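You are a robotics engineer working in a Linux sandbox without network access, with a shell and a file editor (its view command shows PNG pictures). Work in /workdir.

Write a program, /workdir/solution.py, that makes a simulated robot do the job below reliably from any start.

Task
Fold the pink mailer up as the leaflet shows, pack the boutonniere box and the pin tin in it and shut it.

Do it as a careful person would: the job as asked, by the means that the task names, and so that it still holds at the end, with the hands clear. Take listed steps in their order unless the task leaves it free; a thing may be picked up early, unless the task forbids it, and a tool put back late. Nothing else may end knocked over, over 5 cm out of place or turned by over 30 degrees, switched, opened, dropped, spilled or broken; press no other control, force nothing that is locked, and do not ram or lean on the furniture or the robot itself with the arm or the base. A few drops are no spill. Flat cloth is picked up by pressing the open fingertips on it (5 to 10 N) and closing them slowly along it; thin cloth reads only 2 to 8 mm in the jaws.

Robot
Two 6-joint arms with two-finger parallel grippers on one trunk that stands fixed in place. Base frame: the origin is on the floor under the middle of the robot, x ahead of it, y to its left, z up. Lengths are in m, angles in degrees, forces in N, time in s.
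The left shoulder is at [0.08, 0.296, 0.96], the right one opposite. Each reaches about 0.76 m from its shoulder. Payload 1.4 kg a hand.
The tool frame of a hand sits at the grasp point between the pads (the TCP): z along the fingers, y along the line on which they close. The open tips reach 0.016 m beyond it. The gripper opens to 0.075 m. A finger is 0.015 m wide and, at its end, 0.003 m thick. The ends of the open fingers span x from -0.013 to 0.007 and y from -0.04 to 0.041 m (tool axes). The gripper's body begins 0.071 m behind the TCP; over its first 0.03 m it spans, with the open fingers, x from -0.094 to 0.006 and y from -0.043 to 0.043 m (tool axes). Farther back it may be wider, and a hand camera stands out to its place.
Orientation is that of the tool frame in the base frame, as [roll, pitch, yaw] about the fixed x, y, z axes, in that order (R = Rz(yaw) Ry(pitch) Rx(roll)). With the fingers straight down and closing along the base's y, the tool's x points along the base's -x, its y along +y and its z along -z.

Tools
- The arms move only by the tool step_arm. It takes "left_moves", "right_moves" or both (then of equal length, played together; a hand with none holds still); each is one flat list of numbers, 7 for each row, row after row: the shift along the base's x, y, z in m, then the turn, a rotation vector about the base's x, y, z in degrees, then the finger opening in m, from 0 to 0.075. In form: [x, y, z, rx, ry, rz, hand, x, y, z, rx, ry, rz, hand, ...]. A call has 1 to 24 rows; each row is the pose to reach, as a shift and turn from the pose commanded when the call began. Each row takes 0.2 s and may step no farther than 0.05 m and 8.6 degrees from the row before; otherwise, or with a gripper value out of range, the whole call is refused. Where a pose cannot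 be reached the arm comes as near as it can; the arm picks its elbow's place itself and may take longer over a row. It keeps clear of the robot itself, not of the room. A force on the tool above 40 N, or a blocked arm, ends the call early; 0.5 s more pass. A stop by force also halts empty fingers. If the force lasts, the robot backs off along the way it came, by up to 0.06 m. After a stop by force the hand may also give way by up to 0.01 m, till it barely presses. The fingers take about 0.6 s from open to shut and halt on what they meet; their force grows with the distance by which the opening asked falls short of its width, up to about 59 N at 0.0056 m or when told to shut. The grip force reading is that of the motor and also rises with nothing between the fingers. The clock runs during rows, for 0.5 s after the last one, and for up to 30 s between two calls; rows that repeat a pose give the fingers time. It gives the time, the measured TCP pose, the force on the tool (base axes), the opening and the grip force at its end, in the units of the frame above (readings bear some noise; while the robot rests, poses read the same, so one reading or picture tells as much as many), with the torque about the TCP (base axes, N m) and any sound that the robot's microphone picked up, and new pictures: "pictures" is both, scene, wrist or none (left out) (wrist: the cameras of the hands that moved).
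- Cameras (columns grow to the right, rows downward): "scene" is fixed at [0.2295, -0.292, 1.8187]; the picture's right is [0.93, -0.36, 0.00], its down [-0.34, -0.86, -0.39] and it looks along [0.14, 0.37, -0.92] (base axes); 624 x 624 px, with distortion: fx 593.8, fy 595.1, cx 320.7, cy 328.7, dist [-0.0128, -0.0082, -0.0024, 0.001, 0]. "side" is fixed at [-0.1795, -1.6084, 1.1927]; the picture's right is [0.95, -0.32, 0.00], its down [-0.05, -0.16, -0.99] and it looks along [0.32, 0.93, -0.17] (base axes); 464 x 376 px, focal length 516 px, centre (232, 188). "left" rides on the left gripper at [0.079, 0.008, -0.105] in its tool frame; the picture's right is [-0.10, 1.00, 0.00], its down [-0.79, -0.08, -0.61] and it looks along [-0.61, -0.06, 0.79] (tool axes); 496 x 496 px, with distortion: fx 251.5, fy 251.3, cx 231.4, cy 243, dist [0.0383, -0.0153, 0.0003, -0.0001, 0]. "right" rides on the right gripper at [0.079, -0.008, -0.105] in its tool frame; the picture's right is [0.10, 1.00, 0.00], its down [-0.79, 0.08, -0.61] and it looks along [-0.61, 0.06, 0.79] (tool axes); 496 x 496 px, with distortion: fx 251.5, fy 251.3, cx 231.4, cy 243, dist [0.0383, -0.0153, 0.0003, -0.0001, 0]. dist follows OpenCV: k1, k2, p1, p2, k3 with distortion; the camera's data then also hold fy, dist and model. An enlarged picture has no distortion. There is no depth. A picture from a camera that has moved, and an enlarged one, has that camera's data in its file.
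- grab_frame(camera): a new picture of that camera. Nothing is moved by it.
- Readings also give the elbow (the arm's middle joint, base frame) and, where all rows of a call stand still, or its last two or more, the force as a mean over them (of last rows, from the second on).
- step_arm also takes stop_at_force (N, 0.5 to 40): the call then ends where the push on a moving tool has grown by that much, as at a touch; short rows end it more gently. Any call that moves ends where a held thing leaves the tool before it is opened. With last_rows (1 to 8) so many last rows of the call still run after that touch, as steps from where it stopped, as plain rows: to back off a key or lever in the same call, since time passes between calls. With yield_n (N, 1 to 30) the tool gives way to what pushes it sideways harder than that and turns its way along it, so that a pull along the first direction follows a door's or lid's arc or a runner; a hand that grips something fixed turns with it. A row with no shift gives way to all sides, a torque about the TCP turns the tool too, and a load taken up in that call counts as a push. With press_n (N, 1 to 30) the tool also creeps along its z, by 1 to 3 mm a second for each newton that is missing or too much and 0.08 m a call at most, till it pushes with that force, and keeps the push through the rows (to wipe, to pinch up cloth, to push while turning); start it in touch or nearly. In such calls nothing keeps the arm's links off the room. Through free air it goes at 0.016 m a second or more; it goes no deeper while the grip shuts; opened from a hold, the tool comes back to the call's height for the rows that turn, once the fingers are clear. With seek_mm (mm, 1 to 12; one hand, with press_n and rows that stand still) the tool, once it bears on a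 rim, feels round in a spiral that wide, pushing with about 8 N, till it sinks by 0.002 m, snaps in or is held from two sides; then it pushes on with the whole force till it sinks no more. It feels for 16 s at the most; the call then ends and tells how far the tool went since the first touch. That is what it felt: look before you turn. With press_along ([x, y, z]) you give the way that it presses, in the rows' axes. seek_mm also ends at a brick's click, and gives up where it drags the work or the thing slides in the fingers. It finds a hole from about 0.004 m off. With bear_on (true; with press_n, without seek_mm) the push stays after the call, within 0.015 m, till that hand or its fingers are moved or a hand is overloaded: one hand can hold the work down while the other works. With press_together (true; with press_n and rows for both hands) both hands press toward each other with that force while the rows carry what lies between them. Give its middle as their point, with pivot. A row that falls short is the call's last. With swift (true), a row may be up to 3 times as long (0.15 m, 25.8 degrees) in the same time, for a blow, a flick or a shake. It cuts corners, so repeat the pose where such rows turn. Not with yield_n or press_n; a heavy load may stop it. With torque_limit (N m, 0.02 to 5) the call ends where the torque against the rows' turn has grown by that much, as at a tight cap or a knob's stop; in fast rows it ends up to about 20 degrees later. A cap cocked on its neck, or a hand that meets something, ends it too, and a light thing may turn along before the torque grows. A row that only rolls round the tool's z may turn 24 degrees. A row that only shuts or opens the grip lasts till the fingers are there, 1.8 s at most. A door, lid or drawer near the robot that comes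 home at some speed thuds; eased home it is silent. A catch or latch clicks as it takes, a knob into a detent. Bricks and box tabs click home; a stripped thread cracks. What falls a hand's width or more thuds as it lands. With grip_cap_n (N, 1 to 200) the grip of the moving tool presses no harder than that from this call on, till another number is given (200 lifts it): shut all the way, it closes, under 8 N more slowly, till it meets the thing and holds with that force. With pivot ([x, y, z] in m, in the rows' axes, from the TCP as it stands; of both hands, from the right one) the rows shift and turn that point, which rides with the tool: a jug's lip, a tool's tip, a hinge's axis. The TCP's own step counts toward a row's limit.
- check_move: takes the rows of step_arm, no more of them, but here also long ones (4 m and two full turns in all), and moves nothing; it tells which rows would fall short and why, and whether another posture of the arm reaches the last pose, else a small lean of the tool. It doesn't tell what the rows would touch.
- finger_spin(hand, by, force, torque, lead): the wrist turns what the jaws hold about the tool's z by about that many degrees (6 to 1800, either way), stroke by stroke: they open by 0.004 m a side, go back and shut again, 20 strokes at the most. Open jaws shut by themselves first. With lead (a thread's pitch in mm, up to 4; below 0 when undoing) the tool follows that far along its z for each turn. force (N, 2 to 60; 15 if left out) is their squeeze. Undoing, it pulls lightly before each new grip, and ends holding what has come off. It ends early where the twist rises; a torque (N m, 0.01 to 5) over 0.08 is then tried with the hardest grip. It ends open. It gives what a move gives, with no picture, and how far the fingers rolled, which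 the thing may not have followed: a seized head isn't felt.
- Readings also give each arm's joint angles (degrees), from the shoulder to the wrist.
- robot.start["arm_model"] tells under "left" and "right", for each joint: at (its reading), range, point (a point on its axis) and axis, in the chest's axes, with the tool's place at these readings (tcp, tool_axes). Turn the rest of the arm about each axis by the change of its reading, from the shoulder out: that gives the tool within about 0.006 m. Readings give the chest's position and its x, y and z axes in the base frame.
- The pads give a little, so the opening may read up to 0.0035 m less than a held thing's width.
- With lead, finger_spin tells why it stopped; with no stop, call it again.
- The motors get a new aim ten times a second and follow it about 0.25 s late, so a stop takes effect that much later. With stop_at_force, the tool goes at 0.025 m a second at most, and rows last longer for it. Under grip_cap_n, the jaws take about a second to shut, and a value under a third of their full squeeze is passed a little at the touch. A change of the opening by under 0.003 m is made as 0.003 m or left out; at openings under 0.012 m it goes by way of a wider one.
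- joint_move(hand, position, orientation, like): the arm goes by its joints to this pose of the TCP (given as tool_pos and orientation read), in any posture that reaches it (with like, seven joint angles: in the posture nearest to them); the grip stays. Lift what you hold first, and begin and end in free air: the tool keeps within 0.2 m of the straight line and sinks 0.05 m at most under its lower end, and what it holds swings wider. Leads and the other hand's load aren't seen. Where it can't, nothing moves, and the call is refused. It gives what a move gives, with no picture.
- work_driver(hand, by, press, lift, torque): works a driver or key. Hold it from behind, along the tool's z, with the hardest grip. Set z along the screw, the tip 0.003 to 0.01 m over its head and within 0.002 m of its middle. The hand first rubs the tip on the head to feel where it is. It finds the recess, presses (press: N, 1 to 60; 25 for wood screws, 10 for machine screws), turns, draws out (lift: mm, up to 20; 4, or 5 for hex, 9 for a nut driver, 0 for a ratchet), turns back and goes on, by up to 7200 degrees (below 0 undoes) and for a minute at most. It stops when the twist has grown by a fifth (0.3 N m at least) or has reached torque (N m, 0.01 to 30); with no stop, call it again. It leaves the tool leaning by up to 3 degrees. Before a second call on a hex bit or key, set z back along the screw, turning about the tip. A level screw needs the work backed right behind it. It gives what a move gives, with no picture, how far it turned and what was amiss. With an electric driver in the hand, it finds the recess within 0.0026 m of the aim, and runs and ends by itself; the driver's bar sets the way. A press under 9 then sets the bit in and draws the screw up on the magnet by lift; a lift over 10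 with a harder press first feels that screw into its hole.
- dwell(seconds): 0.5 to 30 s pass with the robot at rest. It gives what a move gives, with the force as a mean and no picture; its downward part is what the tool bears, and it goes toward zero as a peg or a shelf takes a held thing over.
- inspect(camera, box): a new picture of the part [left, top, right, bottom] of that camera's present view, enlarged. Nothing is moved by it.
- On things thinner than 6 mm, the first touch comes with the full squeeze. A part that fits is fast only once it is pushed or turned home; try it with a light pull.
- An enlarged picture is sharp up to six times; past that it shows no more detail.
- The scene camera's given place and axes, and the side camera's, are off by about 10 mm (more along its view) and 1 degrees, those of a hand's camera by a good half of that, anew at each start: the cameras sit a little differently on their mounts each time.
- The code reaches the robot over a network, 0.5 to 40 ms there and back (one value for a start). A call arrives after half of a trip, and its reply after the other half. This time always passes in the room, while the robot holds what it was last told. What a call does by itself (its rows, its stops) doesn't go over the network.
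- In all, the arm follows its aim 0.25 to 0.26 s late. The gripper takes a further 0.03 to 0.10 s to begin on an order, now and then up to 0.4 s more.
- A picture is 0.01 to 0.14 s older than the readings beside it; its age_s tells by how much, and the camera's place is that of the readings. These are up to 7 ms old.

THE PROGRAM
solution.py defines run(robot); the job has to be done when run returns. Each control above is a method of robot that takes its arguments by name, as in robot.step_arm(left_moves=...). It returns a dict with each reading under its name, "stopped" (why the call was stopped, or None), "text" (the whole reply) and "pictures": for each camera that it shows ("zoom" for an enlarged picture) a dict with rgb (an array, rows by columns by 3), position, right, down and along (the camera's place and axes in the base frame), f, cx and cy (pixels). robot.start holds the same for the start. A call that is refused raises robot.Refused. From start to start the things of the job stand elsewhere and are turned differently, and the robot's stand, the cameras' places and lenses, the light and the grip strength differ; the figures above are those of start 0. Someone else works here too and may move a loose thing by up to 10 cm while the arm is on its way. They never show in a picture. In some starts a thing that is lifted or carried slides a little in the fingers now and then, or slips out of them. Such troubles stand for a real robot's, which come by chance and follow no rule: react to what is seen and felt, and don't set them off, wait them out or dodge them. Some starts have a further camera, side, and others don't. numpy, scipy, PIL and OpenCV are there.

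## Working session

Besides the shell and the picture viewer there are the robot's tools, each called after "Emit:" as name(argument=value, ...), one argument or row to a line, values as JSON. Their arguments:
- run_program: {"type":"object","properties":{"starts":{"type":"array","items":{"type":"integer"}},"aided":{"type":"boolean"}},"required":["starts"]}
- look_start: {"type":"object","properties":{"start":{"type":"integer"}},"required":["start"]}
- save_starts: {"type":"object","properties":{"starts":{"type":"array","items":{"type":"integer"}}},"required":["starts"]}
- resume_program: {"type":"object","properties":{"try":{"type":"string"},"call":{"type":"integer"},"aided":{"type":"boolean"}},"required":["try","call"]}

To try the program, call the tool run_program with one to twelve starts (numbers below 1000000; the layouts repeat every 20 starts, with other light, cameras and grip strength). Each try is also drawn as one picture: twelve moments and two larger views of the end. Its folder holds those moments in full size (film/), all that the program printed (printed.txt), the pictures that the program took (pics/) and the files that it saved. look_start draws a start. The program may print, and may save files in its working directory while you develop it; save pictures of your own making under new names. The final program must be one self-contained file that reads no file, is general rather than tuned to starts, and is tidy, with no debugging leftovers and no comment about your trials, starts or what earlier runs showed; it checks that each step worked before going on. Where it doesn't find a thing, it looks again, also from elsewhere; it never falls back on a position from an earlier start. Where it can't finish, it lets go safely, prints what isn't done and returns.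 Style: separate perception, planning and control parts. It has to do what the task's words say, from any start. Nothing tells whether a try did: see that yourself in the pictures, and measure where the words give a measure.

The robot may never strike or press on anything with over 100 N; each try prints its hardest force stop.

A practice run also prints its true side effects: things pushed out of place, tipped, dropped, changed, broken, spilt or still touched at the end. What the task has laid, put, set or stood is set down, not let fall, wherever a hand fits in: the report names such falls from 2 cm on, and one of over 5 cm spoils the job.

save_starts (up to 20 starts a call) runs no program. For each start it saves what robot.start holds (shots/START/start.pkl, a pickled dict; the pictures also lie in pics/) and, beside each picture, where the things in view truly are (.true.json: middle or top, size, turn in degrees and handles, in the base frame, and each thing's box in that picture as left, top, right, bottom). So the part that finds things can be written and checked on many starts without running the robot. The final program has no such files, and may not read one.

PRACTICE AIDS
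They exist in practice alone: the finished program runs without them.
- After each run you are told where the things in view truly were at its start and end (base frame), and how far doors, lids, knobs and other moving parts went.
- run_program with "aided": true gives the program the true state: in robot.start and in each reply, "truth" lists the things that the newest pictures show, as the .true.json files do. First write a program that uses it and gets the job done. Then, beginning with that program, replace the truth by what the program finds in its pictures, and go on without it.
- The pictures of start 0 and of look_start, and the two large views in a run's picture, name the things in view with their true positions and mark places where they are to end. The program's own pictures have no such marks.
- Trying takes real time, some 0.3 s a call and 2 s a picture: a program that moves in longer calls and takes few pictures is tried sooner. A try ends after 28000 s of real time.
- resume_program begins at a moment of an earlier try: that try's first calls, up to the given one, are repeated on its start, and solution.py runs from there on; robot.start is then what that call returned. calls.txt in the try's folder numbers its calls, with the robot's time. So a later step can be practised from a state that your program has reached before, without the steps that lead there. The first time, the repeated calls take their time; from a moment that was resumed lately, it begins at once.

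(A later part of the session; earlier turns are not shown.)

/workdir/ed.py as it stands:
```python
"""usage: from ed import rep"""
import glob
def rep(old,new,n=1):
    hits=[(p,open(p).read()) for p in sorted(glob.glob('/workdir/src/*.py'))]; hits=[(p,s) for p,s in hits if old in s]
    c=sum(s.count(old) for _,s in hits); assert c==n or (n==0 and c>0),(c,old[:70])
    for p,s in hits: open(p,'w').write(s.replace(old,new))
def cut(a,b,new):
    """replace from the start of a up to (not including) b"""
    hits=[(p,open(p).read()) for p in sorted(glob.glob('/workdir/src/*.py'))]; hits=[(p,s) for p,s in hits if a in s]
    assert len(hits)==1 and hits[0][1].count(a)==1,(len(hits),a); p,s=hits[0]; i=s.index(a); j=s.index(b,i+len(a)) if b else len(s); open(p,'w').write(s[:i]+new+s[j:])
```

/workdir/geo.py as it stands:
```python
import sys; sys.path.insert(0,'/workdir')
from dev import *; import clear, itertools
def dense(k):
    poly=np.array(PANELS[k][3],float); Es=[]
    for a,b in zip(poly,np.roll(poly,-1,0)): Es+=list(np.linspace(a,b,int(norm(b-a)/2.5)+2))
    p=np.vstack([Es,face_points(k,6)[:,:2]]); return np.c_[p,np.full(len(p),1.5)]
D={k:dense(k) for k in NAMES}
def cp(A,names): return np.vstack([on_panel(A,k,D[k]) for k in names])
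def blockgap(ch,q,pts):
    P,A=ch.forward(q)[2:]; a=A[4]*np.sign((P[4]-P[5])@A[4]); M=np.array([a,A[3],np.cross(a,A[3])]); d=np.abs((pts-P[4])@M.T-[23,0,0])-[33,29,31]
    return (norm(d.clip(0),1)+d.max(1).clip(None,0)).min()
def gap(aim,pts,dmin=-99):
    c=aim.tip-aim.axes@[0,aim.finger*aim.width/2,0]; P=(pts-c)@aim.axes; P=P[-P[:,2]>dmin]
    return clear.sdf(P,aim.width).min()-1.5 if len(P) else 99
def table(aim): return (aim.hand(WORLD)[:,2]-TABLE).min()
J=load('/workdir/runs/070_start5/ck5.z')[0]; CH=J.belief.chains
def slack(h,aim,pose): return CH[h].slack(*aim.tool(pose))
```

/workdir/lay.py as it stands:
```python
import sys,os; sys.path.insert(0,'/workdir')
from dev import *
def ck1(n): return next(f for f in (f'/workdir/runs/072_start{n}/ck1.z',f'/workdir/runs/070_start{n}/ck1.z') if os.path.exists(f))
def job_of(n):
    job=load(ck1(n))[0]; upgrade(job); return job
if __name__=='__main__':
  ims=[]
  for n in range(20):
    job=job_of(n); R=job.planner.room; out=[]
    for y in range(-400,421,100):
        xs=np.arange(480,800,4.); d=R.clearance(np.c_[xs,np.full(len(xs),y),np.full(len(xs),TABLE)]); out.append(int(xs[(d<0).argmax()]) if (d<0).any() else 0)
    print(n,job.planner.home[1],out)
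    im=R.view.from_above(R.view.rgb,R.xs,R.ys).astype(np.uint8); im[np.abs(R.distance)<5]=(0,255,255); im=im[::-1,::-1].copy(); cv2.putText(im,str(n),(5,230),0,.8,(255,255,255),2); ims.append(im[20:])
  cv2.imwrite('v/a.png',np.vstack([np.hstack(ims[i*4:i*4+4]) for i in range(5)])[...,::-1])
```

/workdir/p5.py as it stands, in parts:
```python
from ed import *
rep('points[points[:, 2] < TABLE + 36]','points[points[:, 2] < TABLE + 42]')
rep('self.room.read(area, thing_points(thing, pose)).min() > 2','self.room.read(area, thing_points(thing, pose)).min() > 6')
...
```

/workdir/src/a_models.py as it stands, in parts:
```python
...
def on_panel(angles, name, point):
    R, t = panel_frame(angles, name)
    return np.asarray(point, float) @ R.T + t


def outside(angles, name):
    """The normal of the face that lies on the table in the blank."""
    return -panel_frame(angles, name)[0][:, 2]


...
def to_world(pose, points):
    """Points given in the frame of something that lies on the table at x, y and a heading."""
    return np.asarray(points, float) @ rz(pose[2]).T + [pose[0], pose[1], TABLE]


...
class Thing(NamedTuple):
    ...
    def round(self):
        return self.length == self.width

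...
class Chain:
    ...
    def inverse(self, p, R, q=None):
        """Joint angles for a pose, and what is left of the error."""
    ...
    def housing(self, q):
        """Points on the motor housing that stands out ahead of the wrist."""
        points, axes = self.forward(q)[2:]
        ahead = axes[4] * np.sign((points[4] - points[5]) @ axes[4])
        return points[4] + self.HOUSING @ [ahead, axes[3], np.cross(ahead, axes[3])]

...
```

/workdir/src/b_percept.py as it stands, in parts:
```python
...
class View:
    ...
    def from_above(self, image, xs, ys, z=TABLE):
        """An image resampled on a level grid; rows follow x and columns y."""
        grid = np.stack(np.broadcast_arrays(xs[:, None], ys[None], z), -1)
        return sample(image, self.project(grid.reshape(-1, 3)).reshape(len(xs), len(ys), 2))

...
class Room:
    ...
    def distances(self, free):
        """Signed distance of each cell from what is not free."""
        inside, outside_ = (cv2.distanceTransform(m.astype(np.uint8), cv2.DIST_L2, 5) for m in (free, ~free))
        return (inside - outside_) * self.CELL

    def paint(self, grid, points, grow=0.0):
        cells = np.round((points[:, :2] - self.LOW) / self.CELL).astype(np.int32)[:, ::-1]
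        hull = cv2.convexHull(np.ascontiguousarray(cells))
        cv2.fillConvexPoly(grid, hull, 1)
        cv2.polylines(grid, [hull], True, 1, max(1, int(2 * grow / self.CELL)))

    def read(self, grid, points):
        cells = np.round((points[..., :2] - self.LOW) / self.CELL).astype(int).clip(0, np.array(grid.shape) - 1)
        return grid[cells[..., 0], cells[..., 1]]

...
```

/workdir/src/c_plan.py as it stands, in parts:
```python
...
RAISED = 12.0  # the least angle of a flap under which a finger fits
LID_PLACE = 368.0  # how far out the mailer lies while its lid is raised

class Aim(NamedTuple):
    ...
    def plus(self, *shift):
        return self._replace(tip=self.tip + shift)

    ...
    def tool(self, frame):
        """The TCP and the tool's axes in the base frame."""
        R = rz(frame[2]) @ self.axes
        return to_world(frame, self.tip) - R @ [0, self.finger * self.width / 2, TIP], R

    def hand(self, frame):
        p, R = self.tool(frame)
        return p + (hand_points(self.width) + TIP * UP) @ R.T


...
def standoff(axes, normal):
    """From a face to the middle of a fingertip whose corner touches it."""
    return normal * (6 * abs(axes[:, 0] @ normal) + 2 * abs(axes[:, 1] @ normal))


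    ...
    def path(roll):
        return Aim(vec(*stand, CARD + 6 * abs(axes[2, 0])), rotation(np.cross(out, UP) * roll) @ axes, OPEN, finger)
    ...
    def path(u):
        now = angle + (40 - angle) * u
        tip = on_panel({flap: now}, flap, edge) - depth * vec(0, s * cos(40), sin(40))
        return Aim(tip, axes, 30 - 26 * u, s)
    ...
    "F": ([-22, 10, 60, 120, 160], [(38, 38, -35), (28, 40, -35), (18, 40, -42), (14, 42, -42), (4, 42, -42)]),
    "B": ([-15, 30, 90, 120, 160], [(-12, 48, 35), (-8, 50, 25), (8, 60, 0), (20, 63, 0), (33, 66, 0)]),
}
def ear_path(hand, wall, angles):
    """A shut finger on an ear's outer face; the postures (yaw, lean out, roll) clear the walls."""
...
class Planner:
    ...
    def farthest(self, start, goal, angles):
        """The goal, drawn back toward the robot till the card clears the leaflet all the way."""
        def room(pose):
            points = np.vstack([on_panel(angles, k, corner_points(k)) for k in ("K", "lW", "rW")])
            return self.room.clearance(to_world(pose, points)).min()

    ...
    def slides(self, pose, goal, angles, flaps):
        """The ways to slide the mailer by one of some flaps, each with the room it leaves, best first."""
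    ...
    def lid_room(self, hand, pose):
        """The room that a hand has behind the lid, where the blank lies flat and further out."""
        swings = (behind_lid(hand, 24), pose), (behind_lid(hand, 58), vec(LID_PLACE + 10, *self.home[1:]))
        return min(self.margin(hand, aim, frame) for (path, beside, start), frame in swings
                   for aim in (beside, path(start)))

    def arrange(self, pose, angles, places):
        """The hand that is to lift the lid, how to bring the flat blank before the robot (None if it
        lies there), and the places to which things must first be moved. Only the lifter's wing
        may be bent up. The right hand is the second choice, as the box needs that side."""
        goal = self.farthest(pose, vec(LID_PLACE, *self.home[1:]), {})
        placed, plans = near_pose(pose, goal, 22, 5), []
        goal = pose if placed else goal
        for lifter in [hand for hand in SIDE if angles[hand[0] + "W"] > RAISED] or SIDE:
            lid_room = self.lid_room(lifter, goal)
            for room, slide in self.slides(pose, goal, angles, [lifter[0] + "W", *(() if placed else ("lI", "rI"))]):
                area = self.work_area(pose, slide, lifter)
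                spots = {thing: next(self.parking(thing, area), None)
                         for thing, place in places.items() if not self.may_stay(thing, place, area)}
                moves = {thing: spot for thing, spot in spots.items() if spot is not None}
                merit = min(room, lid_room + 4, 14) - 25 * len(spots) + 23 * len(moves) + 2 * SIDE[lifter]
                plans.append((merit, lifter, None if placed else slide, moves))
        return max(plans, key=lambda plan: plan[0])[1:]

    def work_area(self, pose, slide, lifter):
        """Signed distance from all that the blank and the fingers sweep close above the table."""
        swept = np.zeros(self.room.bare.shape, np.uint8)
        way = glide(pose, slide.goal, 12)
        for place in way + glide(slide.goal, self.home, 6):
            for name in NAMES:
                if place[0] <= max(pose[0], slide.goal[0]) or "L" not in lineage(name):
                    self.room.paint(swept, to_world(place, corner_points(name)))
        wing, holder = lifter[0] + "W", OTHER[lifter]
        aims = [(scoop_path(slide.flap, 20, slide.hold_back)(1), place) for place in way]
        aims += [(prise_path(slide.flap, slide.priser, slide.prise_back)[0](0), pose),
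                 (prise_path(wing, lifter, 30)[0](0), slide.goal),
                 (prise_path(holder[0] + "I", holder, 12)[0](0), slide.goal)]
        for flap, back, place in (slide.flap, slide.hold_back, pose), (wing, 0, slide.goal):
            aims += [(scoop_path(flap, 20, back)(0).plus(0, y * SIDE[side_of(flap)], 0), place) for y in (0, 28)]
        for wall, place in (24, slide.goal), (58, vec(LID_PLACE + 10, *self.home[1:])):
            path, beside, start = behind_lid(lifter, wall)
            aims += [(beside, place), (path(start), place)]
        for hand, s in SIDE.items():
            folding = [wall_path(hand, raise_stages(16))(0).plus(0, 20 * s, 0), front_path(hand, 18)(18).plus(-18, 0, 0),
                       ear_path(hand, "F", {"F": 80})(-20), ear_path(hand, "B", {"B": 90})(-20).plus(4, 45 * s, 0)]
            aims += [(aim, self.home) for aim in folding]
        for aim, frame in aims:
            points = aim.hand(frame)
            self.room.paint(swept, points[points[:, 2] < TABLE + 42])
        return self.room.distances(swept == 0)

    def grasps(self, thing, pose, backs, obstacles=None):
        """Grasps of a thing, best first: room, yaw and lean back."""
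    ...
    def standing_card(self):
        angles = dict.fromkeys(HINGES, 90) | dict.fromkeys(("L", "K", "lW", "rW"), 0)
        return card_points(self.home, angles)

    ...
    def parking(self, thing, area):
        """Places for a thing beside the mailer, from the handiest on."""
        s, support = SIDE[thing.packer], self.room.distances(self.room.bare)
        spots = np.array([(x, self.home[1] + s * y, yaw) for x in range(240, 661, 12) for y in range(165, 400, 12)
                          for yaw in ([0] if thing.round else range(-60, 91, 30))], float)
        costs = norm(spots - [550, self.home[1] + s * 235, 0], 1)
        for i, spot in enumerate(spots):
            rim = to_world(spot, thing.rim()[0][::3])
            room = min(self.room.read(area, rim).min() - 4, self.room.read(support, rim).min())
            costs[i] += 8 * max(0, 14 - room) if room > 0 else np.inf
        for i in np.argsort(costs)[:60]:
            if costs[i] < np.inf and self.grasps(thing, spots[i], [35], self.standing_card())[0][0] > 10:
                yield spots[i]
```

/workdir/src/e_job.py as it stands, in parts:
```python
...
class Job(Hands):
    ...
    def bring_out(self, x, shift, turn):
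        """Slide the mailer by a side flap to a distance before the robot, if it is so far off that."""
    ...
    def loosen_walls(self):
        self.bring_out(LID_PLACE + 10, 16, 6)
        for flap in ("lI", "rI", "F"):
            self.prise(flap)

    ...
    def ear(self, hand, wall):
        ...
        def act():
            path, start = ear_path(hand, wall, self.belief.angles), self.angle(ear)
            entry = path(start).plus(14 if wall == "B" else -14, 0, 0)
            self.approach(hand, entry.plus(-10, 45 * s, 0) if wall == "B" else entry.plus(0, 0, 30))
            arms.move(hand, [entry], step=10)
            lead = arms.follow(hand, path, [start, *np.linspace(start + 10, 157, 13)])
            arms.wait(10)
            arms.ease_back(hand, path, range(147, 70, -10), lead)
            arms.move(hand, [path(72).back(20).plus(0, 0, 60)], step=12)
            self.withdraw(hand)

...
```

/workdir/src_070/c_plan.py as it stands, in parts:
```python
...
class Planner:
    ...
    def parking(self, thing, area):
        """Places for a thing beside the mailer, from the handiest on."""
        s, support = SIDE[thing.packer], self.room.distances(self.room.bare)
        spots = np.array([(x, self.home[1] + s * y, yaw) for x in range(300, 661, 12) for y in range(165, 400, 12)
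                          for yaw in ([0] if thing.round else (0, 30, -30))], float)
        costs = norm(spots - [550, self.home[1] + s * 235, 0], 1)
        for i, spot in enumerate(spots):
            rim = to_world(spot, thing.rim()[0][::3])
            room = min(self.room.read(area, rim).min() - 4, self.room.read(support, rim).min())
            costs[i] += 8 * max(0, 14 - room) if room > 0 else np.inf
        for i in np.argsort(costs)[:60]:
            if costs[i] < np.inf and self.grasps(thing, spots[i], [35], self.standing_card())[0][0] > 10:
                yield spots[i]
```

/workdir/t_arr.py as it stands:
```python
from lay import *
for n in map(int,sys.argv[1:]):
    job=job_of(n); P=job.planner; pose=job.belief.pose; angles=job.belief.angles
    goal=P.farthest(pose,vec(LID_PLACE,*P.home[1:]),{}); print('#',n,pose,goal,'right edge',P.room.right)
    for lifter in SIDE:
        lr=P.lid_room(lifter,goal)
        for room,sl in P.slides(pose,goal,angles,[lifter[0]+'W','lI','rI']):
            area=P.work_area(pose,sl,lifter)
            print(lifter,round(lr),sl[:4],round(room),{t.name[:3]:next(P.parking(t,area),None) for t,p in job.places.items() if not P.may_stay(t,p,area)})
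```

```bash
cd /workdir && cat > t_a2.py <<'E'
from lay import *
job=job_of(19); P=job.planner; R=P.room; pose=job.belief.pose; angles=job.belief.angles
goal=P.farthest(pose,vec(LID_PLACE,*P.home[1:]),{})
sl=P.slides(pose,goal,angles,['rW'])[0][1]; area=P.work_area(pose,sl,RIGHT)
im=R.view.from_above(R.view.rgb,R.xs,R.ys).astype(np.uint8); im[area<0]//=2; im[np.abs(R.distances(R.bare))<5]=(0,255,255)
cv2.imwrite('v/a.png',cv2.resize(im[::-1,::-1][20:220,20:300],None,fx=3,fy=3)[...,::-1])
sup=R.distances(R.bare); out=[]
for x in range(228,720,12):
  for y in range(165,280,6):
    for yaw in range(-60,91,30):
        spot=vec(x,-10-y,yaw); rim=to_world(spot,BOX.rim()[0][::3]); out.append((min(R.read(area,rim).min()-4,R.read(sup,rim).min()),x,-10-y,yaw))
for r in [r for r in sorted(out,reverse=True) if r[0]>0][:400:16]: print(r,[np.round(g) for g in P.grasps(BOX,vec(*r[1:]),[35],P.standing_card())[:1]])
E
python3 t_a2.py
```

```text
(np.float32(29.5752), 708, -199, 90) [array([-111.,   90.,   35.])]
(np.float32(17.5752), 708, -187, 90) [array([-114.,   90.,   35.])]
(np.float32(12.0), 708, -181, 0) [array([-23.,   0.,  35.])]
(np.float32(10.3876), 708, -181, -30) [array([-49., -30.,  35.])]
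(np.float32(8.0), 708, -217, 30) [array([-21.,  30.,  35.])]
(np.float32(8.0), 684, -223, 90) [array([-93.,  90.,  35.])]
(np.float32(4.0), 696, -205, 60) [array([-51.,  60.,  35.])]
```

View /workdir/v/a.png

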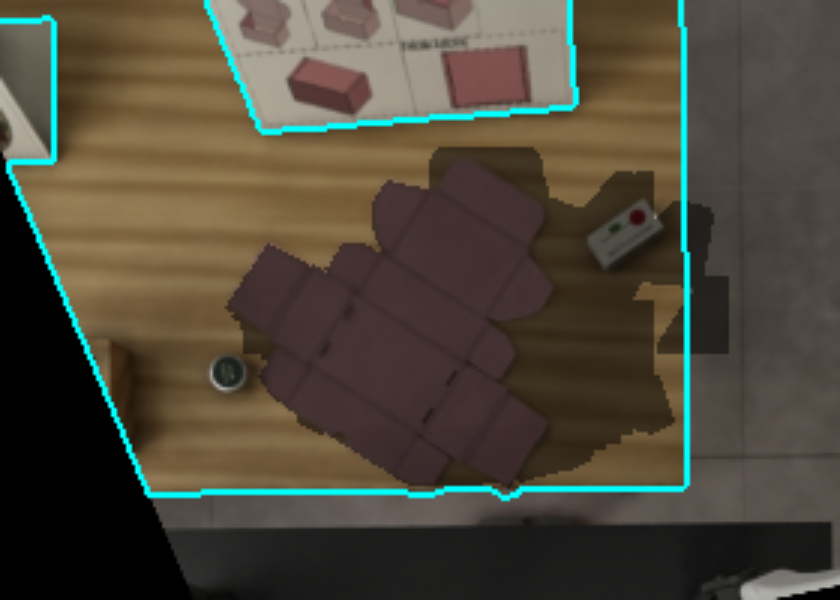

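```bash
cd /workdir && cat > p8.py <<'E'
from ed import *
rep('for x in range(240, 661, 12) for y in range(165, 400, 12)','for x in range(300, 673, 12) for y in range(165, 400, 12)')
rep('else range(-60, 91, 30))], float)','else (0, 30, -30))], float)')
rep('points[points[:, 2] < TABLE + 42]','points[points[:, 2] < TABLE + 36]')
E
python3 p8.py; time python3 t_arr.py 19 2 5 | cut -c1-130 | grep -E "#|rW"
```

```text
# 19 [391.  120.  -32.5] [368. -10.   0.] right edge -276.0
right 44 ('rW', 'left', 30, 8) 24 {'bou': None}
# 2 [301.5  36.4  -6.1] [313. -10.   0.] right edge -268.0
right 46 ('rW', 'right', 30, 8) 27 {'bou': array([ 660., -223.,    0.]), 'pin': array([540., 215.,   0.])}
# 5 [308.6 100.8  -3.6] [323.  -9.   0.] right edge -264.0
right 47 ('rW', 'left', 20, 8) 26 {'bou': array([ 672., -222.,    0.])}
real	0m14.397s
user	0m14.313s
sys	0m0.244s
```

```bash
cd /workdir && cat > p8.py <<'E'
from ed import *
rep('for x in range(300, 673, 12) for y in range(165, 400, 12)','for x in range(300, 661, 12) for y in range(165, 400, 12)')
rep('points[points[:, 2] < TABLE + 36]','points[points[:, 2] < TABLE + 31]')
rep('''            points = aim.hand(frame)
            self.room.paint(swept, points[points[:, 2] < TABLE + 31])
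''','''            points = aim.hand(frame)
            self.room.paint(swept, points[points[:, 2] < max(TABLE + 31, points[:, 2].min() + 1)])
''')
E
python3 p8.py; cat > mk.sh <<'E'
#!/bin/bash
s=$1; shift
echo "$@" | tr ' ' '\n' | xargs -P 2 -I{} sh -c "OMP_NUM_THREADS=1 python3 mock.py $s {} > mk/{}.txt 2>&1"
for n in "$@"; do cat mk/$n.txt | grep -v '^  t \|blockcard:([-]\?[0-2],\|^  drag\|withdraw .card:(4' | sed -E 's/ +/ /g; s/np.float64//g; s/\. / /g; s/\.\]/]/g; s/^(# [0-9]+).*/\1/' | cut -c1-160; done
E
chmod +x mk.sh; ./mk.sh 10 $(seq 0 19)
```

```text
# 0
 left [368 -10 0] [ 552 -235 0] [281.5 381.5 0 ] cpu8
# 1
 draw boutonniere box
 left [368 -10 0] [ 564 -235 0] [505 418.5 0 ] cpu8
# 2
 right [313 -10 0] [ 660 -223 0] [540 215 0] cpu9
 2 lift_lid>lift rjt:(3, (195, -154, 66), 'j3=85')
 2 lift_lid>lift>withdraw rjt:(2, (196, -155, 81), 'j3=86')
 7 ear>act>approach lcard:(8, (-94, 125, 47), 'lFE') lblockroom:(-32, (80, 171, 20), '')
# 3
 left [355.2 -18.4 -4.5] [ 552 -247 0] [483 356.5 0 ] cpu2
# 4
 left [358 -10 0] [ 564 -235 0] [588 311 0] cpu9
 4 back_wall>holding>approach rroom:(-4, (-7, -160, 56), '')
 4 back_wall>holding rroom:(-4, (-6, -160, 33), '')
 4 back_wall>holding>pressing rroom:(-8, (-12, -171, -17), '')
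 4 back_wall>holding>withdraw rroom:(4, (-7, -160, 68), '')
 7 ear>act>approach rroom:(-4, (-81, -150, 157), '') rcard:(8, (-94, -125, 47), 'rFE')
# 5
 right [323 -9 0] [ 648 -222 30] [290.5 400 0 ] cpu7
 7 ear>act>approach lcard:(8, (-94, 125, 47), 'lFE') lblockroom:(-34, (80, 171, 20), '')
 7 first_side>ear>act lblockroom:(-32, (82, 162, 20), '')
# 6
 left [368 -10 0] [ 564 -235 0] [444 359 0] cpu13
 1 position>prise>act lpin:(-3, (151, 125, -18), '')
 1 position>drag>scoop lroom:(-3, (187, 138, 20), '')
# 7
 left [328 31 0] [ 576 -182 0] [533.5 378.5 0 ] cpu7
# 8
 right [303 -10 0] [ 576 -331 0] [540 239 0] cpu8
 3 drag>scoop>approach lroom:(4, (0, 225, 44), '')
 3 bring_out>drag>scoop lroom:(4, (0, 225, 20), '')
 3 loosen_walls>bring_out>drag lroom:(4, (0, 229, 22), '')
 3 bring_out>drag>withdraw lroom:(4, (0, 229, 61), '')
 7 ear>act>approach lcard:(8, (-94, 125, 47), 'lFE') lblockroom:(-6, (80, 171, 20), '')
# 9
 left [358 -10 0] [ 564 -235 0] [280.5 373.5 0 ] cpu6
# 10
 right [368 -10 0] [ 252 -267.5 -86 ] [552 227 0] cpu8
 7 side_wall>stand_up>approach lroom:(4, (-12, 230, 30), '')
 7 first_side>side_wall>stand_up lroom:(4, (-12, 230, 10), '')
 9 pack>pick rboard:(2, (-173, -258, 17), '')
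# 11
 left [363 -10 0] [ 552 -247 0] [636 239 0] cpu9
 3 prise>act>approach lroom:(4, (11, 209, 163), '')
 3 loosen_walls>prise>withdraw lroom:(4, (11, 209, 174), '')
 8 second_side>side_wall>stand_up lroom:(-13, (-12, 230, 10), '')
# 12
 left [368 -10 0] [ 552 -247 0] [636 239 0] cpu13
 1 position>park>pick lroom:(-4, (-81, 254, 7), '')
 1 position>park lroom:(-4, (-81, 254, 29), '')
# 13
 left [368 -10 0] [ 588 -271 30] [584.5 399.5 0 ] cpu8
 8 side_wall>stand_up>approach lroom:(4, (-12, 230, 30), '')
 8 second_side>side_wall>stand_up lroom:(4, (-12, 230, 10), '')
# 14
 left [368 23 0] [ 552 -202 0] [628 398.5 0 ] cpu9
# 15
 left [308 -10 0] [ 552 -247 0] [552 311 0] cpu8
 6 first_ears>ear>act lblockroom:(-8, (87, 135, 21), '')
# 16
 left [333 -10 0] [ 552 -247 0] [564 311 0] cpu10
 2 lift_lid>lift>scoop lblockroom:(4, (187, 115, 20), '')
 6 first_ears>ear>act lblockroom:(4, (87, 135, 21), '')
 8 side_wall>stand_up>approach lroom:(4, (-12, 230, 30), '')
 8 second_side>side_wall>stand_up lroom:(4, (-12, 230, 10), '')
# 17
 right [288 -10 0] [ 648 -259 -30] [540 227 0] cpu9
 2 lift_lid>holding>approach lboard:(2, (-25, 24, 28), '')
 2 lift_lid>holding>pressing lboard:(-2, (-41, 40, -9), '')
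 2 lift_lid>holding lboard:(3, (-25, 24, 36), '')
 7 ear>act>approach lcard:(8, (-94, 125, 47), 'lFE') lblockroom:(-16, (80, 171, 20), '')
 7 first_side>ear>act lblockroom:(-28, (90, 126, 20), '') lroom:(4, (90, 126, 20), '')
 draw boutonniere box
 9 pack>pick>draw_in rIK:(-11, (288, -286, 35), '') rjt:(0, (288, -286, 11), 'j2=2')
# 18
 left [303 -10 0] [ 552 -247 0] [252 355.5 0 ] cpu7
 10 pack>pick lboard:(-1, (-173, 365, 13), '')
# 19
 right [368 -10 0] [ 648 -247 0] [376.5 326 0 ] cpu7
```

```bash
cd /workdir && cat > t_be.py <<'E'
from geo import *
pose=vec(425,-10,0); ch=CH[LEFT]
def aim(a,yaw,out,roll,B=90):
    now={'lBE':a,'B':B}; axes=rz(yaw)@rx(-out)@rz(-roll)@DOWN
    return Aim(on_panel(now,'lBE',[76.4,129,0])+standoff(axes,outside(now,'lBE')),axes)
def block(A):
    q=ch.inverse(*A.tool(pose))[0]; P=np.vstack([ch.housing(q),A.hand(pose)]); v=P[:,0]-.52*(P[:,2]-TABLE); i=v.argmax(); return round(v[i]),(P[i]-[0,0,TABLE]).round()
for a in (-20,-15,0,15,30,60): 
    A=ear_path(LEFT,'B',{'B':90})(a); print(a,block(A),block(A.plus(4,45,0)),block(A.plus(14,0,0)))
for a in (-20,5,30):
  res=[]
  C=np.vstack([cp({'B':B,'lW':w},['lW','L','K','B'])[::2] for B in (88,94) for w in (0,30)]+[cp({'lI':27},['lI']),cp({'F':80,'lFE':90},['F','lFE'])]); E=cp({'B':90,'lBE':a},['lBE'])
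  for yaw,out,roll in itertools.product((-12,-4,4,12,20),(30,36,42,48,54),(0,15,25,35,50,65)):
    A=aim(a,yaw,out,roll); g=min(gap(A,C),gap(A.plus(14,0,0),C)); e=gap(A,E,12); t=table(A); s=slack(LEFT,A.plus(14,0,0),pose)
    if (yaw,out,roll)==(-12,48,35): print('now',a,round(g),round(e),round(t),round(s))
    if g>2 and e>-2.5 and t>6 and s>6: res.append((block(A.plus(14,0,0))[0],yaw,out,roll,'gap',round(g),'ear',round(e,1),'tab',round(t),'slack',round(s)))
  for r in sorted(res)[:8]: print(a,*r)
E
python3 t_be.py
```

```text
-20 (595, array([660., 237., 125.])) (598, array([659., 290., 116.])) (609, array([674., 237., 125.]))
-15 (592, array([657., 239., 125.])) (594, array([655., 293., 116.])) (606, array([670., 239., 125.]))
0 (581, array([645., 247., 123.])) (584, array([643., 301., 114.])) (595, array([659., 248., 123.]))
15 (569, array([633., 252., 122.])) (572, array([631., 306., 112.])) (583, array([647., 253., 122.]))
30 (558, array([621., 253., 122.])) (561, array([619., 308., 111.])) (572, array([635., 253., 122.]))
60 (529, array([592., 261., 122.])) (535, array([591., 317., 108.])) (543, array([606., 262., 122.]))
now -20 26 -1 18 6
-20 565 -4 48 65 gap 4 ear -1.9 tab 17 slack 52
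-20 573 -4 54 65 gap 11 ear -1.4 tab 7 slack 53
-20 578 -4 48 50 gap 16 ear -1.9 tab 17 slack 42
-20 579 -12 36 50 gap 4 ear -2.3 tab 18 slack 20
-20 583 -12 30 35 gap 3 ear -2.5 tab 19 slack 12
-20 583 -12 48 65 gap 6 ear -0.8 tab 17 slack 26
-20 586 -4 54 50 gap 24 ear -1.1 tab 15 slack 42
-20 587 -12 42 50 gap 11 ear -1.5 tab 18 slack 18
now 5 18 3 18 25
5 518 20 54 50 gap 13 ear -1.0 tab 15 slack 84
5 519 20 48 50 gap 7 ear -1.8 tab 17 slack 94
5 527 12 48 50 gap 7 ear -0.5 tab 17 slack 88
5 527 12 54 50 gap 16 ear 0.3 tab 15 slack 76
5 532 20 48 35 gap 16 ear -2.5 tab 18 slack 93
5 532 20 54 35 gap 7 ear -1.4 tab 17 slack 83
5 538 20 54 25 gap 5 ear -2.0 tab 18 slack 82
5 539 4 48 50 gap 7 ear 0.6 tab 17 slack 83
now 30 3 8 18 46
30 498 20 54 50 gap 8 ear 3.5 tab 15 slack 84
30 507 12 54 50 gap 5 ear 5.3 tab 15 slack 76
30 512 20 42 35 gap 4 ear 1.3 tab 18 slack 105
30 512 20 48 35 gap 13 ear 2.4 tab 18 slack 94
30 513 20 54 35 gap 7 ear 3.5 tab 17 slack 83
30 518 20 48 25 gap 14 ear 1.7 tab 18 slack 93
30 519 20 42 25 gap 11 ear 0.6 tab 19 slack 104
30 519 20 54 25 gap 5 ear 2.9 tab 18 slack 82
```

```bash
cd /workdir && cat > p8.py <<'E'
from ed import *
rep('"B": ([-15, 30, 90, 120, 160], [(-12, 48, 35), (-8, 50, 25),','"B": ([-18, 30, 90, 120, 160], [(-3, 50, 50), (4, 52, 27),')
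rep('min(room, lid_room + 4, 14)','min(room, lid_room + 14, 14)')
rep('self.standing_card())[0][0] > 10:','self.standing_card())[0][0] > 15:')
rep('entry = path(start).plus(14 if wall == "B" else -14, 0, 0)','entry = path(start).plus(12 if wall == "B" else -14, 0, 0)')
E
python3 p8.py; python3 - <<'E'
from geo import *
pose=vec(425,-10,0)
C=np.vstack([cp({'B':B,'lW':w},['lW','L','K','B'])[::2] for B in (88,94) for w in (0,30)]+[cp({'lI':27},['lI']),cp({'F':80,'lFE':90},['F','lFE'])])
p=ear_path(LEFT,'B',{'B':90})
for a in (-28,-18,-5,10,30,50,70,90): A=p(a); print(a,round(gap(A,C)),round(gap(A,cp({'B':90,'lBE':a},['lBE']),12),1),round(table(A)),round(slack(LEFT,A.plus(12,0,0),pose)), [round(gap(A.plus(2,45,z),C)) for z in (0,40,80,130)])
E
./mk.sh 10 2 5 8 15 17 19
```

```text
-28 19 -3.1 17 42 [28, 52, 37, 37]
-18 18 -1.5 17 49 [22, 49, 36, 37]
-5 20 0.1 17 61 [13, 43, 36, 37]
10 21 3.1 17 75 [5, 39, 36, 36]
30 9 7.4 19 74 [6, 41, 34, 35]
50 7 11.6 20 70 [7, 46, 28, 29]
70 10 15.7 21 66 [8, 41, 22, 22]
90 10 21.1 22 63 [3, 31, 9, 9]
# 2
 right [313 -10 0] [ 660 -223 0] [540 215 0] cpu8
 2 lift_lid>lift rjt:(3, (195, -154, 66), 'j3=85')
 2 lift_lid>lift>withdraw rjt:(2, (196, -155, 81), 'j3=86')
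 7 ear>act>approach lcard:(8, (-94, 125, 47), 'lFE') lblockroom:(-4, (78, 171, 20), '')
# 5
 right [323 -9 0] [ 648 -222 30] [290.5 400 0 ] cpu7
 7 ear>act>approach lcard:(8, (-94, 125, 47), 'lFE') lblockroom:(-4, (78, 171, 20), '')
 7 first_side>ear>act lblockroom:(-4, (80, 162, 20), '')
# 8
 left [303 -10 0] [ 564 -247 0] [552 311 0] cpu8
 4 back_wall>swing_lid lroom:(-12, (139, 120, 26), '')
# 15
 left [308 -10 0] [ 564 -247 0] [552 311 0] cpu8
# 17
 left [288 -10 0] [ 564 -247 0] [552 311 0] cpu9
 2 lift_lid>holding>approach rboard:(2, (-25, -24, 28), '')
 2 lift_lid>holding>pressing rboard:(-1, (-39, -33, -7), '')
 2 lift_lid>holding rboard:(3, (-25, -24, 36), '')
 4 back_wall>swing_lid lroom:(-8, (139, 83, 26), '')
# 19
 right [368 -10 0] [ 648 -247 0] [376.5 326 0 ] cpu7
```

```bash
cd /workdir && cat > p8.py <<'E'
from ed import *
rep('self.bring_out(LID_PLACE + 10, 16, 6)','self.bring_out(LID_PLACE, 11, 5)')
rep('LID_PLACE + 10','LID_PLACE',0)
rep('LID_PLACE = 368.0','LID_PLACE = 370.0')
E
python3 p8.py; ./mk.sh 5 8 3; rm -rf src_073; cp -r src src_073; cat solution.py
```

```text
# 8
 left [300 -10 0] [ 564 -247 0] [552 311 0] cpu8
 4 back_wall>swing_lid lroom:(-4, (139, 110, 26), '')
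# 3
 left [355.2 -18.4 -4.5] [ 564 -247 0] [483 356.5 0 ] cpu2
import sys
sys.path.insert(0,'/workdir')
import dev
def run(robot):
    dev.run(robot)
```

Emit:
run_program(
  starts=[20,21,22,25,27,28,32,37,39,38],
  aided=true,
)

```text
start 20: the program ran to its end; ended at 1190 s after 822 calls; force stops 0; side effects: mailer is still touched; picture: runs/073_start20/film.png
truly, at the start (base frame, m): pink mailer middle [0.404, 0.147, 0.731], turned -116.0 degrees; boutonniere box middle [0.572, -0.164, 0.742], turned -158.0 degrees; pink mailer inside top [0.407, 0.146, 0.733], turned -116.0 degrees; pin tin middle [0.299, 0.377, 0.739], turned 121.0 degrees; short cream rose middle [0.296, 0.483, 0.808], turned -90.0 degrees; short cream rose middle [0.386, 0.483, 0.808], turned -90.0 degrees; pink mailer left front ear middle [0.373, 0.285, 0.731], turned to -0.0 degrees (shut 90.0, open 0.0); pink mailer front wall middle [0.324, 0.186, 0.731], turned to 0.0 degrees (shut 90.0, open 0.0); short red rose middle [0.296, 0.559, 0.808], turned -90.0 degrees; short red rose middle [0.386, 0.559, 0.808], turned -90.0 degrees; pink mailer left outer wall middle [0.456, 0.256, 0.731], turned to -0.0 degrees (shut 90.0, open 0.0); pink mailer left wall top middle [0.472, 0.289, 0.731], turned to 0.0 degrees (shut 90.0, open 0.0); pink mailer left inner wall middle [0.487, 0.32, 0.731], turned to 0.0 degrees (shut 90.0, open 0.0); rose rack middle [0.34, 0.522, 0.755], turned -90.0 degrees; pink mailer right front ear middle [0.277, 0.087, 0.731], turned to -0.0 degrees (shut 90.0, open 0.0); pink mailer left back ear middle [0.53, 0.208, 0.731], turned to 0.0 degrees (shut 90.0, open 0.0)
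truly, at the end (base frame, m): pink mailer middle [0.438, -0.017, 0.731], turned -97.0 degrees; boutonniere box middle [0.567, -0.248, 0.742], turned 178.0 degrees; pink mailer inside top [0.442, -0.018, 0.733], turned -97.0 degrees; pin tin middle [0.299, 0.377, 0.739], turned 121.0 degrees; pink mailer left front ear middle [0.415, 0.071, 0.764], turned to 90.4 degrees (shut 90.0, open 0.0); pink mailer left back ear middle [0.479, 0.062, 0.763], turned to 93.9 degrees (shut 90.0, open 0.0); pink mailer front wall middle [0.38, -0.01, 0.764], turned to 87.0 degrees (shut 90.0, open 0.0); pink mailer left outer wall middle [0.453, 0.103, 0.732], turned to 0.1 degrees (shut 90.0, open 0.0); pink mailer back wall middle [0.494, -0.024, 0.764], turned to 90.0 degrees (shut 90.0, open 0.0); pink mailer left wall top middle [0.457, 0.139, 0.732], turned to -1.0 degrees (shut 90.0, open 0.0); pink mailer left lid wing middle [0.496, 0.075, 0.852], turned to 25.7 degrees (shut 90.0, open 0.0); pink mailer right front ear middle [0.395, -0.098, 0.764], turned to 89.4 degrees (shut 90.0, open 0.0); pink mailer lid middle [0.494, -0.024, 0.851], turned to -0.1 degrees (shut 90.0, open 0.0); pink mailer right back ear middle [0.459, -0.106, 0.763], turned to 89.2 degrees (shut 90.0, open 0.0); pink mailer left inner wall middle [0.461, 0.172, 0.743], turned to 21.2 degrees (shut 90.0, open 0.0); pink mailer right inner wall middle [0.426, -0.114, 0.799], turned to 67.8 degrees (shut 90.0, open 0.0)
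truly, parts that move: pink mailer left front ear turns from 90 (shut) to 0 (open) degrees: -0 at the start, -25.7 to 152.5 on the way, 90.4 at the end; pink mailer front wall turns from 90 (shut) to 0 (open) degrees: 0 at the start, 0 to 145.7 on the way, 87 at the end; pink mailer left outer wall turns from 90 (shut) to 0 (open) degrees: -0 at the start, -0.1 to 0.3 on the way, 0.1 at the end; pink mailer left wall top turns from 90 (shut) to 0 (open) degrees: 0 at the start, -2.2 to 2.1 on the way, -1 at the end; pink mailer left inner wall turns from 90 (shut) to 0 (open) degrees: 0 at the start, 0 to 52.1 on the way, 21.2 at the end; pink mailer right front ear turns from 90 (shut) to 0 (open) degrees: -0 at the start, -25.7 to 154.5 on the way, 89.4 at the end; pink mailer left back ear turns from 90 (shut) to 0 (open) degrees: 0 at the start, -60.4 to 158.6 on the way, 93.9 at the end; pink mailer back wall turns from 90 (shut) to 0 (open) degrees: -0 at the start, -0.1 to 145.1 on the way, 90 at the end
UNFINISHED fold in the other ears and roll the first side wall a side wall's tabs do not hold

start 21: the program ran to its end; ended at 1578 s after 1059 calls; force stops 2, the hardest at 44 N; side effects: mailer right side is still touched; picture: runs/073_start21/film.png
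truly, at the start (base frame, m): pink mailer middle [0.412, 0.027, 0.731], turned -53.0 degrees; boutonniere box middle [0.647, -0.196, 0.742], turned -101.0 degrees; pink mailer inside top [0.416, 0.03, 0.733], turned -53.0 degrees; pin tin middle [0.509, 0.418, 0.739], turned -42.0 degrees; pink mailer left inner wall middle [0.296, 0.18, 0.731], turned to 0.0 degrees (shut 90.0, open 0.0); pink mailer left wall top middle [0.317, 0.152, 0.731], turned to 0.0 degrees (shut 90.0, open 0.0); pink mailer left outer wall middle [0.339, 0.123, 0.731], turned to -0.0 degrees (shut 90.0, open 0.0); pink mailer left back ear middle [0.415, 0.168, 0.731], turned to 0.0 degrees (shut 90.0, open 0.0); pink mailer left lid wing middle [0.491, 0.215, 0.731], turned to 0.0 degrees (shut 90.0, open 0.0); pink mailer left front ear middle [0.276, 0.061, 0.731], turned to -0.0 degrees (shut 90.0, open 0.0); pink mailer back wall middle [0.483, 0.082, 0.731], turned to -0.0 degrees (shut 90.0, open 0.0); pink mailer lid middle [0.552, 0.135, 0.731], turned to -0.0 degrees (shut 90.0, open 0.0); short cream rose middle [0.386, 0.483, 0.808], turned -90.0 degrees; short cream rose middle [0.296, 0.483, 0.808], turned -90.0 degrees; pink mailer front wall middle [0.342, -0.027, 0.731], turned to 0.0 degrees (shut 90.0, open 0.0); pink mailer tuck flap middle [0.619, 0.186, 0.731], turned to -0.0 degrees (shut 90.0, open 0.0)
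truly, at the end (base frame, m): pink mailer middle [0.485, -0.258, 0.82], turned 152.0 degrees; boutonniere box middle [0.476, -0.245, 0.789], turned -115.0 degrees; pin tin middle [0.463, -0.282, 0.763], turned 64.0 degrees; pink mailer right lid wing middle [0.402, -0.217, 0.896], turned to 90.1 degrees (shut 90.0, open 0.0); pink mailer right wall top middle [0.426, -0.231, 0.904], turned to 90.8 degrees (shut 90.0, open 0.0); pink mailer right front ear middle [0.444, -0.274, 0.905], turned to 90.0 degrees (shut 90.0, open 0.0); pink mailer right outer wall middle [0.456, -0.244, 0.908], turned to 90.4 degrees (shut 90.0, open 0.0); pink mailer right inner wall middle [0.455, -0.244, 0.901], turned to 88.6 degrees (shut 90.0, open 0.0); pink mailer right back ear middle [0.47, -0.217, 0.905], turned to 90.0 degrees (shut 90.0, open 0.0); pink mailer tuck flap middle [0.344, -0.236, 0.819], turned to 76.4 degrees (shut 90.0, open 0.0); pink mailer lid middle [0.396, -0.194, 0.819], turned to 38.4 degrees (shut 90.0, open 0.0); pink mailer front wall middle [0.433, -0.296, 0.82], turned to 90.1 degrees (shut 90.0, open 0.0); pink mailer back wall middle [0.479, -0.193, 0.82], turned to 90.3 degrees (shut 90.0, open 0.0); pink mailer left lid wing middle [0.402, -0.217, 0.743], turned to 90.6 degrees (shut 90.0, open 0.0); pink mailer left wall top middle [0.426, -0.231, 0.735], turned to 81.5 degrees (shut 90.0, open 0.0); pink mailer left inner wall middle [0.455, -0.244, 0.738], turned to 98.7 degrees (shut 90.0, open 0.0)
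truly, parts that move: pink mailer left inner wall turns from 90 (shut) to 0 (open) degrees: 0 at the start, 0 to 110.4 on the way, 98.7 at the end; pink mailer left wall top turns from 90 (shut) to 0 (open) degrees: 0 at the start, -1.6 to 98.2 on the way, 81.5 at the end; pink mailer left outer wall turns from 90 (shut) to 0 (open) degrees: -0 at the start, -0.2 to 90.5 on the way, 89.7 at the end; pink mailer left back ear turns from 90 (shut) to 0 (open) degrees: 0 at the start, -49.6 to 157.5 on the way, 89.7 at the end; pink mailer left lid wing turns from 90 (shut) to 0 (open) degrees: 0 at the start, -33.4 to 155.4 on the way, 90.6 at the end; pink mailer left front ear turns from 90 (shut) to 0 (open) degrees: -0 at the start, -27.9 to 150.9 on the way, 89.5 at the end; pink mailer back wall turns from 90 (shut) to 0 (open) degrees: -0 at the start, -0.2 to 153.6 on the way, 90.3 at the end; pink mailer lid turns from 90 (shut) to 0 (open) degrees: -0 at the start, -9 to 70.1 on the way, 38.4 at the end
UNFINISHED tuck in and shut the lid the mailer is not where it should be

start 22: the program ran to its end; ended at 952 s after 627 calls; force stops 0; side effects: mailer is still touched; picture: runs/073_start22/film.png
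truly, at the start (base frame, m): pink mailer middle [0.298, 0.032, 0.731], turned -97.0 degrees; boutonniere box middle [0.458, -0.185, 0.742], turned -48.0 degrees; pink mailer inside top [0.302, 0.031, 0.733], turned -97.0 degrees; pin tin middle [0.448, 0.316, 0.739], turned 1.0 degrees; pink mailer left wall top middle [0.318, 0.188, 0.731], turned to 0.0 degrees (shut 90.0, open 0.0); pink mailer left outer wall middle [0.313, 0.152, 0.731], turned to -0.0 degrees (shut 90.0, open 0.0); pink mailer left inner wall middle [0.322, 0.223, 0.731], turned to 0.0 degrees (shut 90.0, open 0.0); pink mailer left back ear middle [0.399, 0.13, 0.731], turned to 0.0 degrees (shut 90.0, open 0.0); pink mailer left front ear middle [0.225, 0.152, 0.731], turned to -0.0 degrees (shut 90.0, open 0.0); pink mailer left lid wing middle [0.486, 0.11, 0.731], turned to 0.0 degrees (shut 90.0, open 0.0); pink mailer back wall middle [0.387, 0.021, 0.731], turned to -0.0 degrees (shut 90.0, open 0.0); pink mailer front wall middle [0.21, 0.043, 0.731], turned to 0.0 degrees (shut 90.0, open 0.0); pink mailer lid middle [0.473, 0.01, 0.731], turned to -0.0 degrees (shut 90.0, open 0.0); short cream rose middle [0.286, 0.483, 0.808], turned -90.0 degrees; pink mailer right back ear middle [0.372, -0.088, 0.731], turned to 0.0 degrees (shut 90.0, open 0.0); pink mailer tuck flap middle [0.556, 0.0, 0.731], turned to -0.0 degrees (shut 90.0, open 0.0)
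truly, at the end (base frame, m): pink mailer middle [0.439, -0.012, 0.731], turned -87.0 degrees; boutonniere box middle [0.637, -0.231, 0.742], turned 30.0 degrees; pink mailer inside top [0.443, -0.012, 0.733], turned -87.0 degrees; pin tin middle [0.543, 0.212, 0.739], turned 1.0 degrees; pink mailer right front ear middle [0.409, -0.098, 0.764], turned to 92.7 degrees (shut 90.0, open 0.0); pink mailer left inner wall middle [0.429, 0.17, 0.767], turned to 30.6 degrees (shut 90.0, open 0.0); pink mailer right back ear middle [0.473, -0.094, 0.762], turned to 93.0 degrees (shut 90.0, open 0.0); pink mailer front wall middle [0.38, -0.015, 0.764], turned to 85.5 degrees (shut 90.0, open 0.0); pink mailer right outer wall middle [0.445, -0.133, 0.732], turned to 0.1 degrees (shut 90.0, open 0.0); pink mailer back wall middle [0.494, -0.009, 0.764], turned to 92.3 degrees (shut 90.0, open 0.0); pink mailer left wall top middle [0.431, 0.143, 0.745], turned to -0.9 degrees (shut 90.0, open 0.0); pink mailer right wall top middle [0.447, -0.169, 0.732], turned to -1.1 degrees (shut 90.0, open 0.0); pink mailer left outer wall middle [0.433, 0.108, 0.738], turned to 11.6 degrees (shut 90.0, open 0.0); pink mailer left lid wing middle [0.484, 0.091, 0.851], turned to 0.3 degrees (shut 90.0, open 0.0); pink mailer right lid wing middle [0.484, -0.109, 0.851], turned to 25.1 degrees (shut 90.0, open 0.0); pink mailer lid middle [0.489, -0.01, 0.851], turned to 1.4 degrees (shut 90.0, open 0.0)
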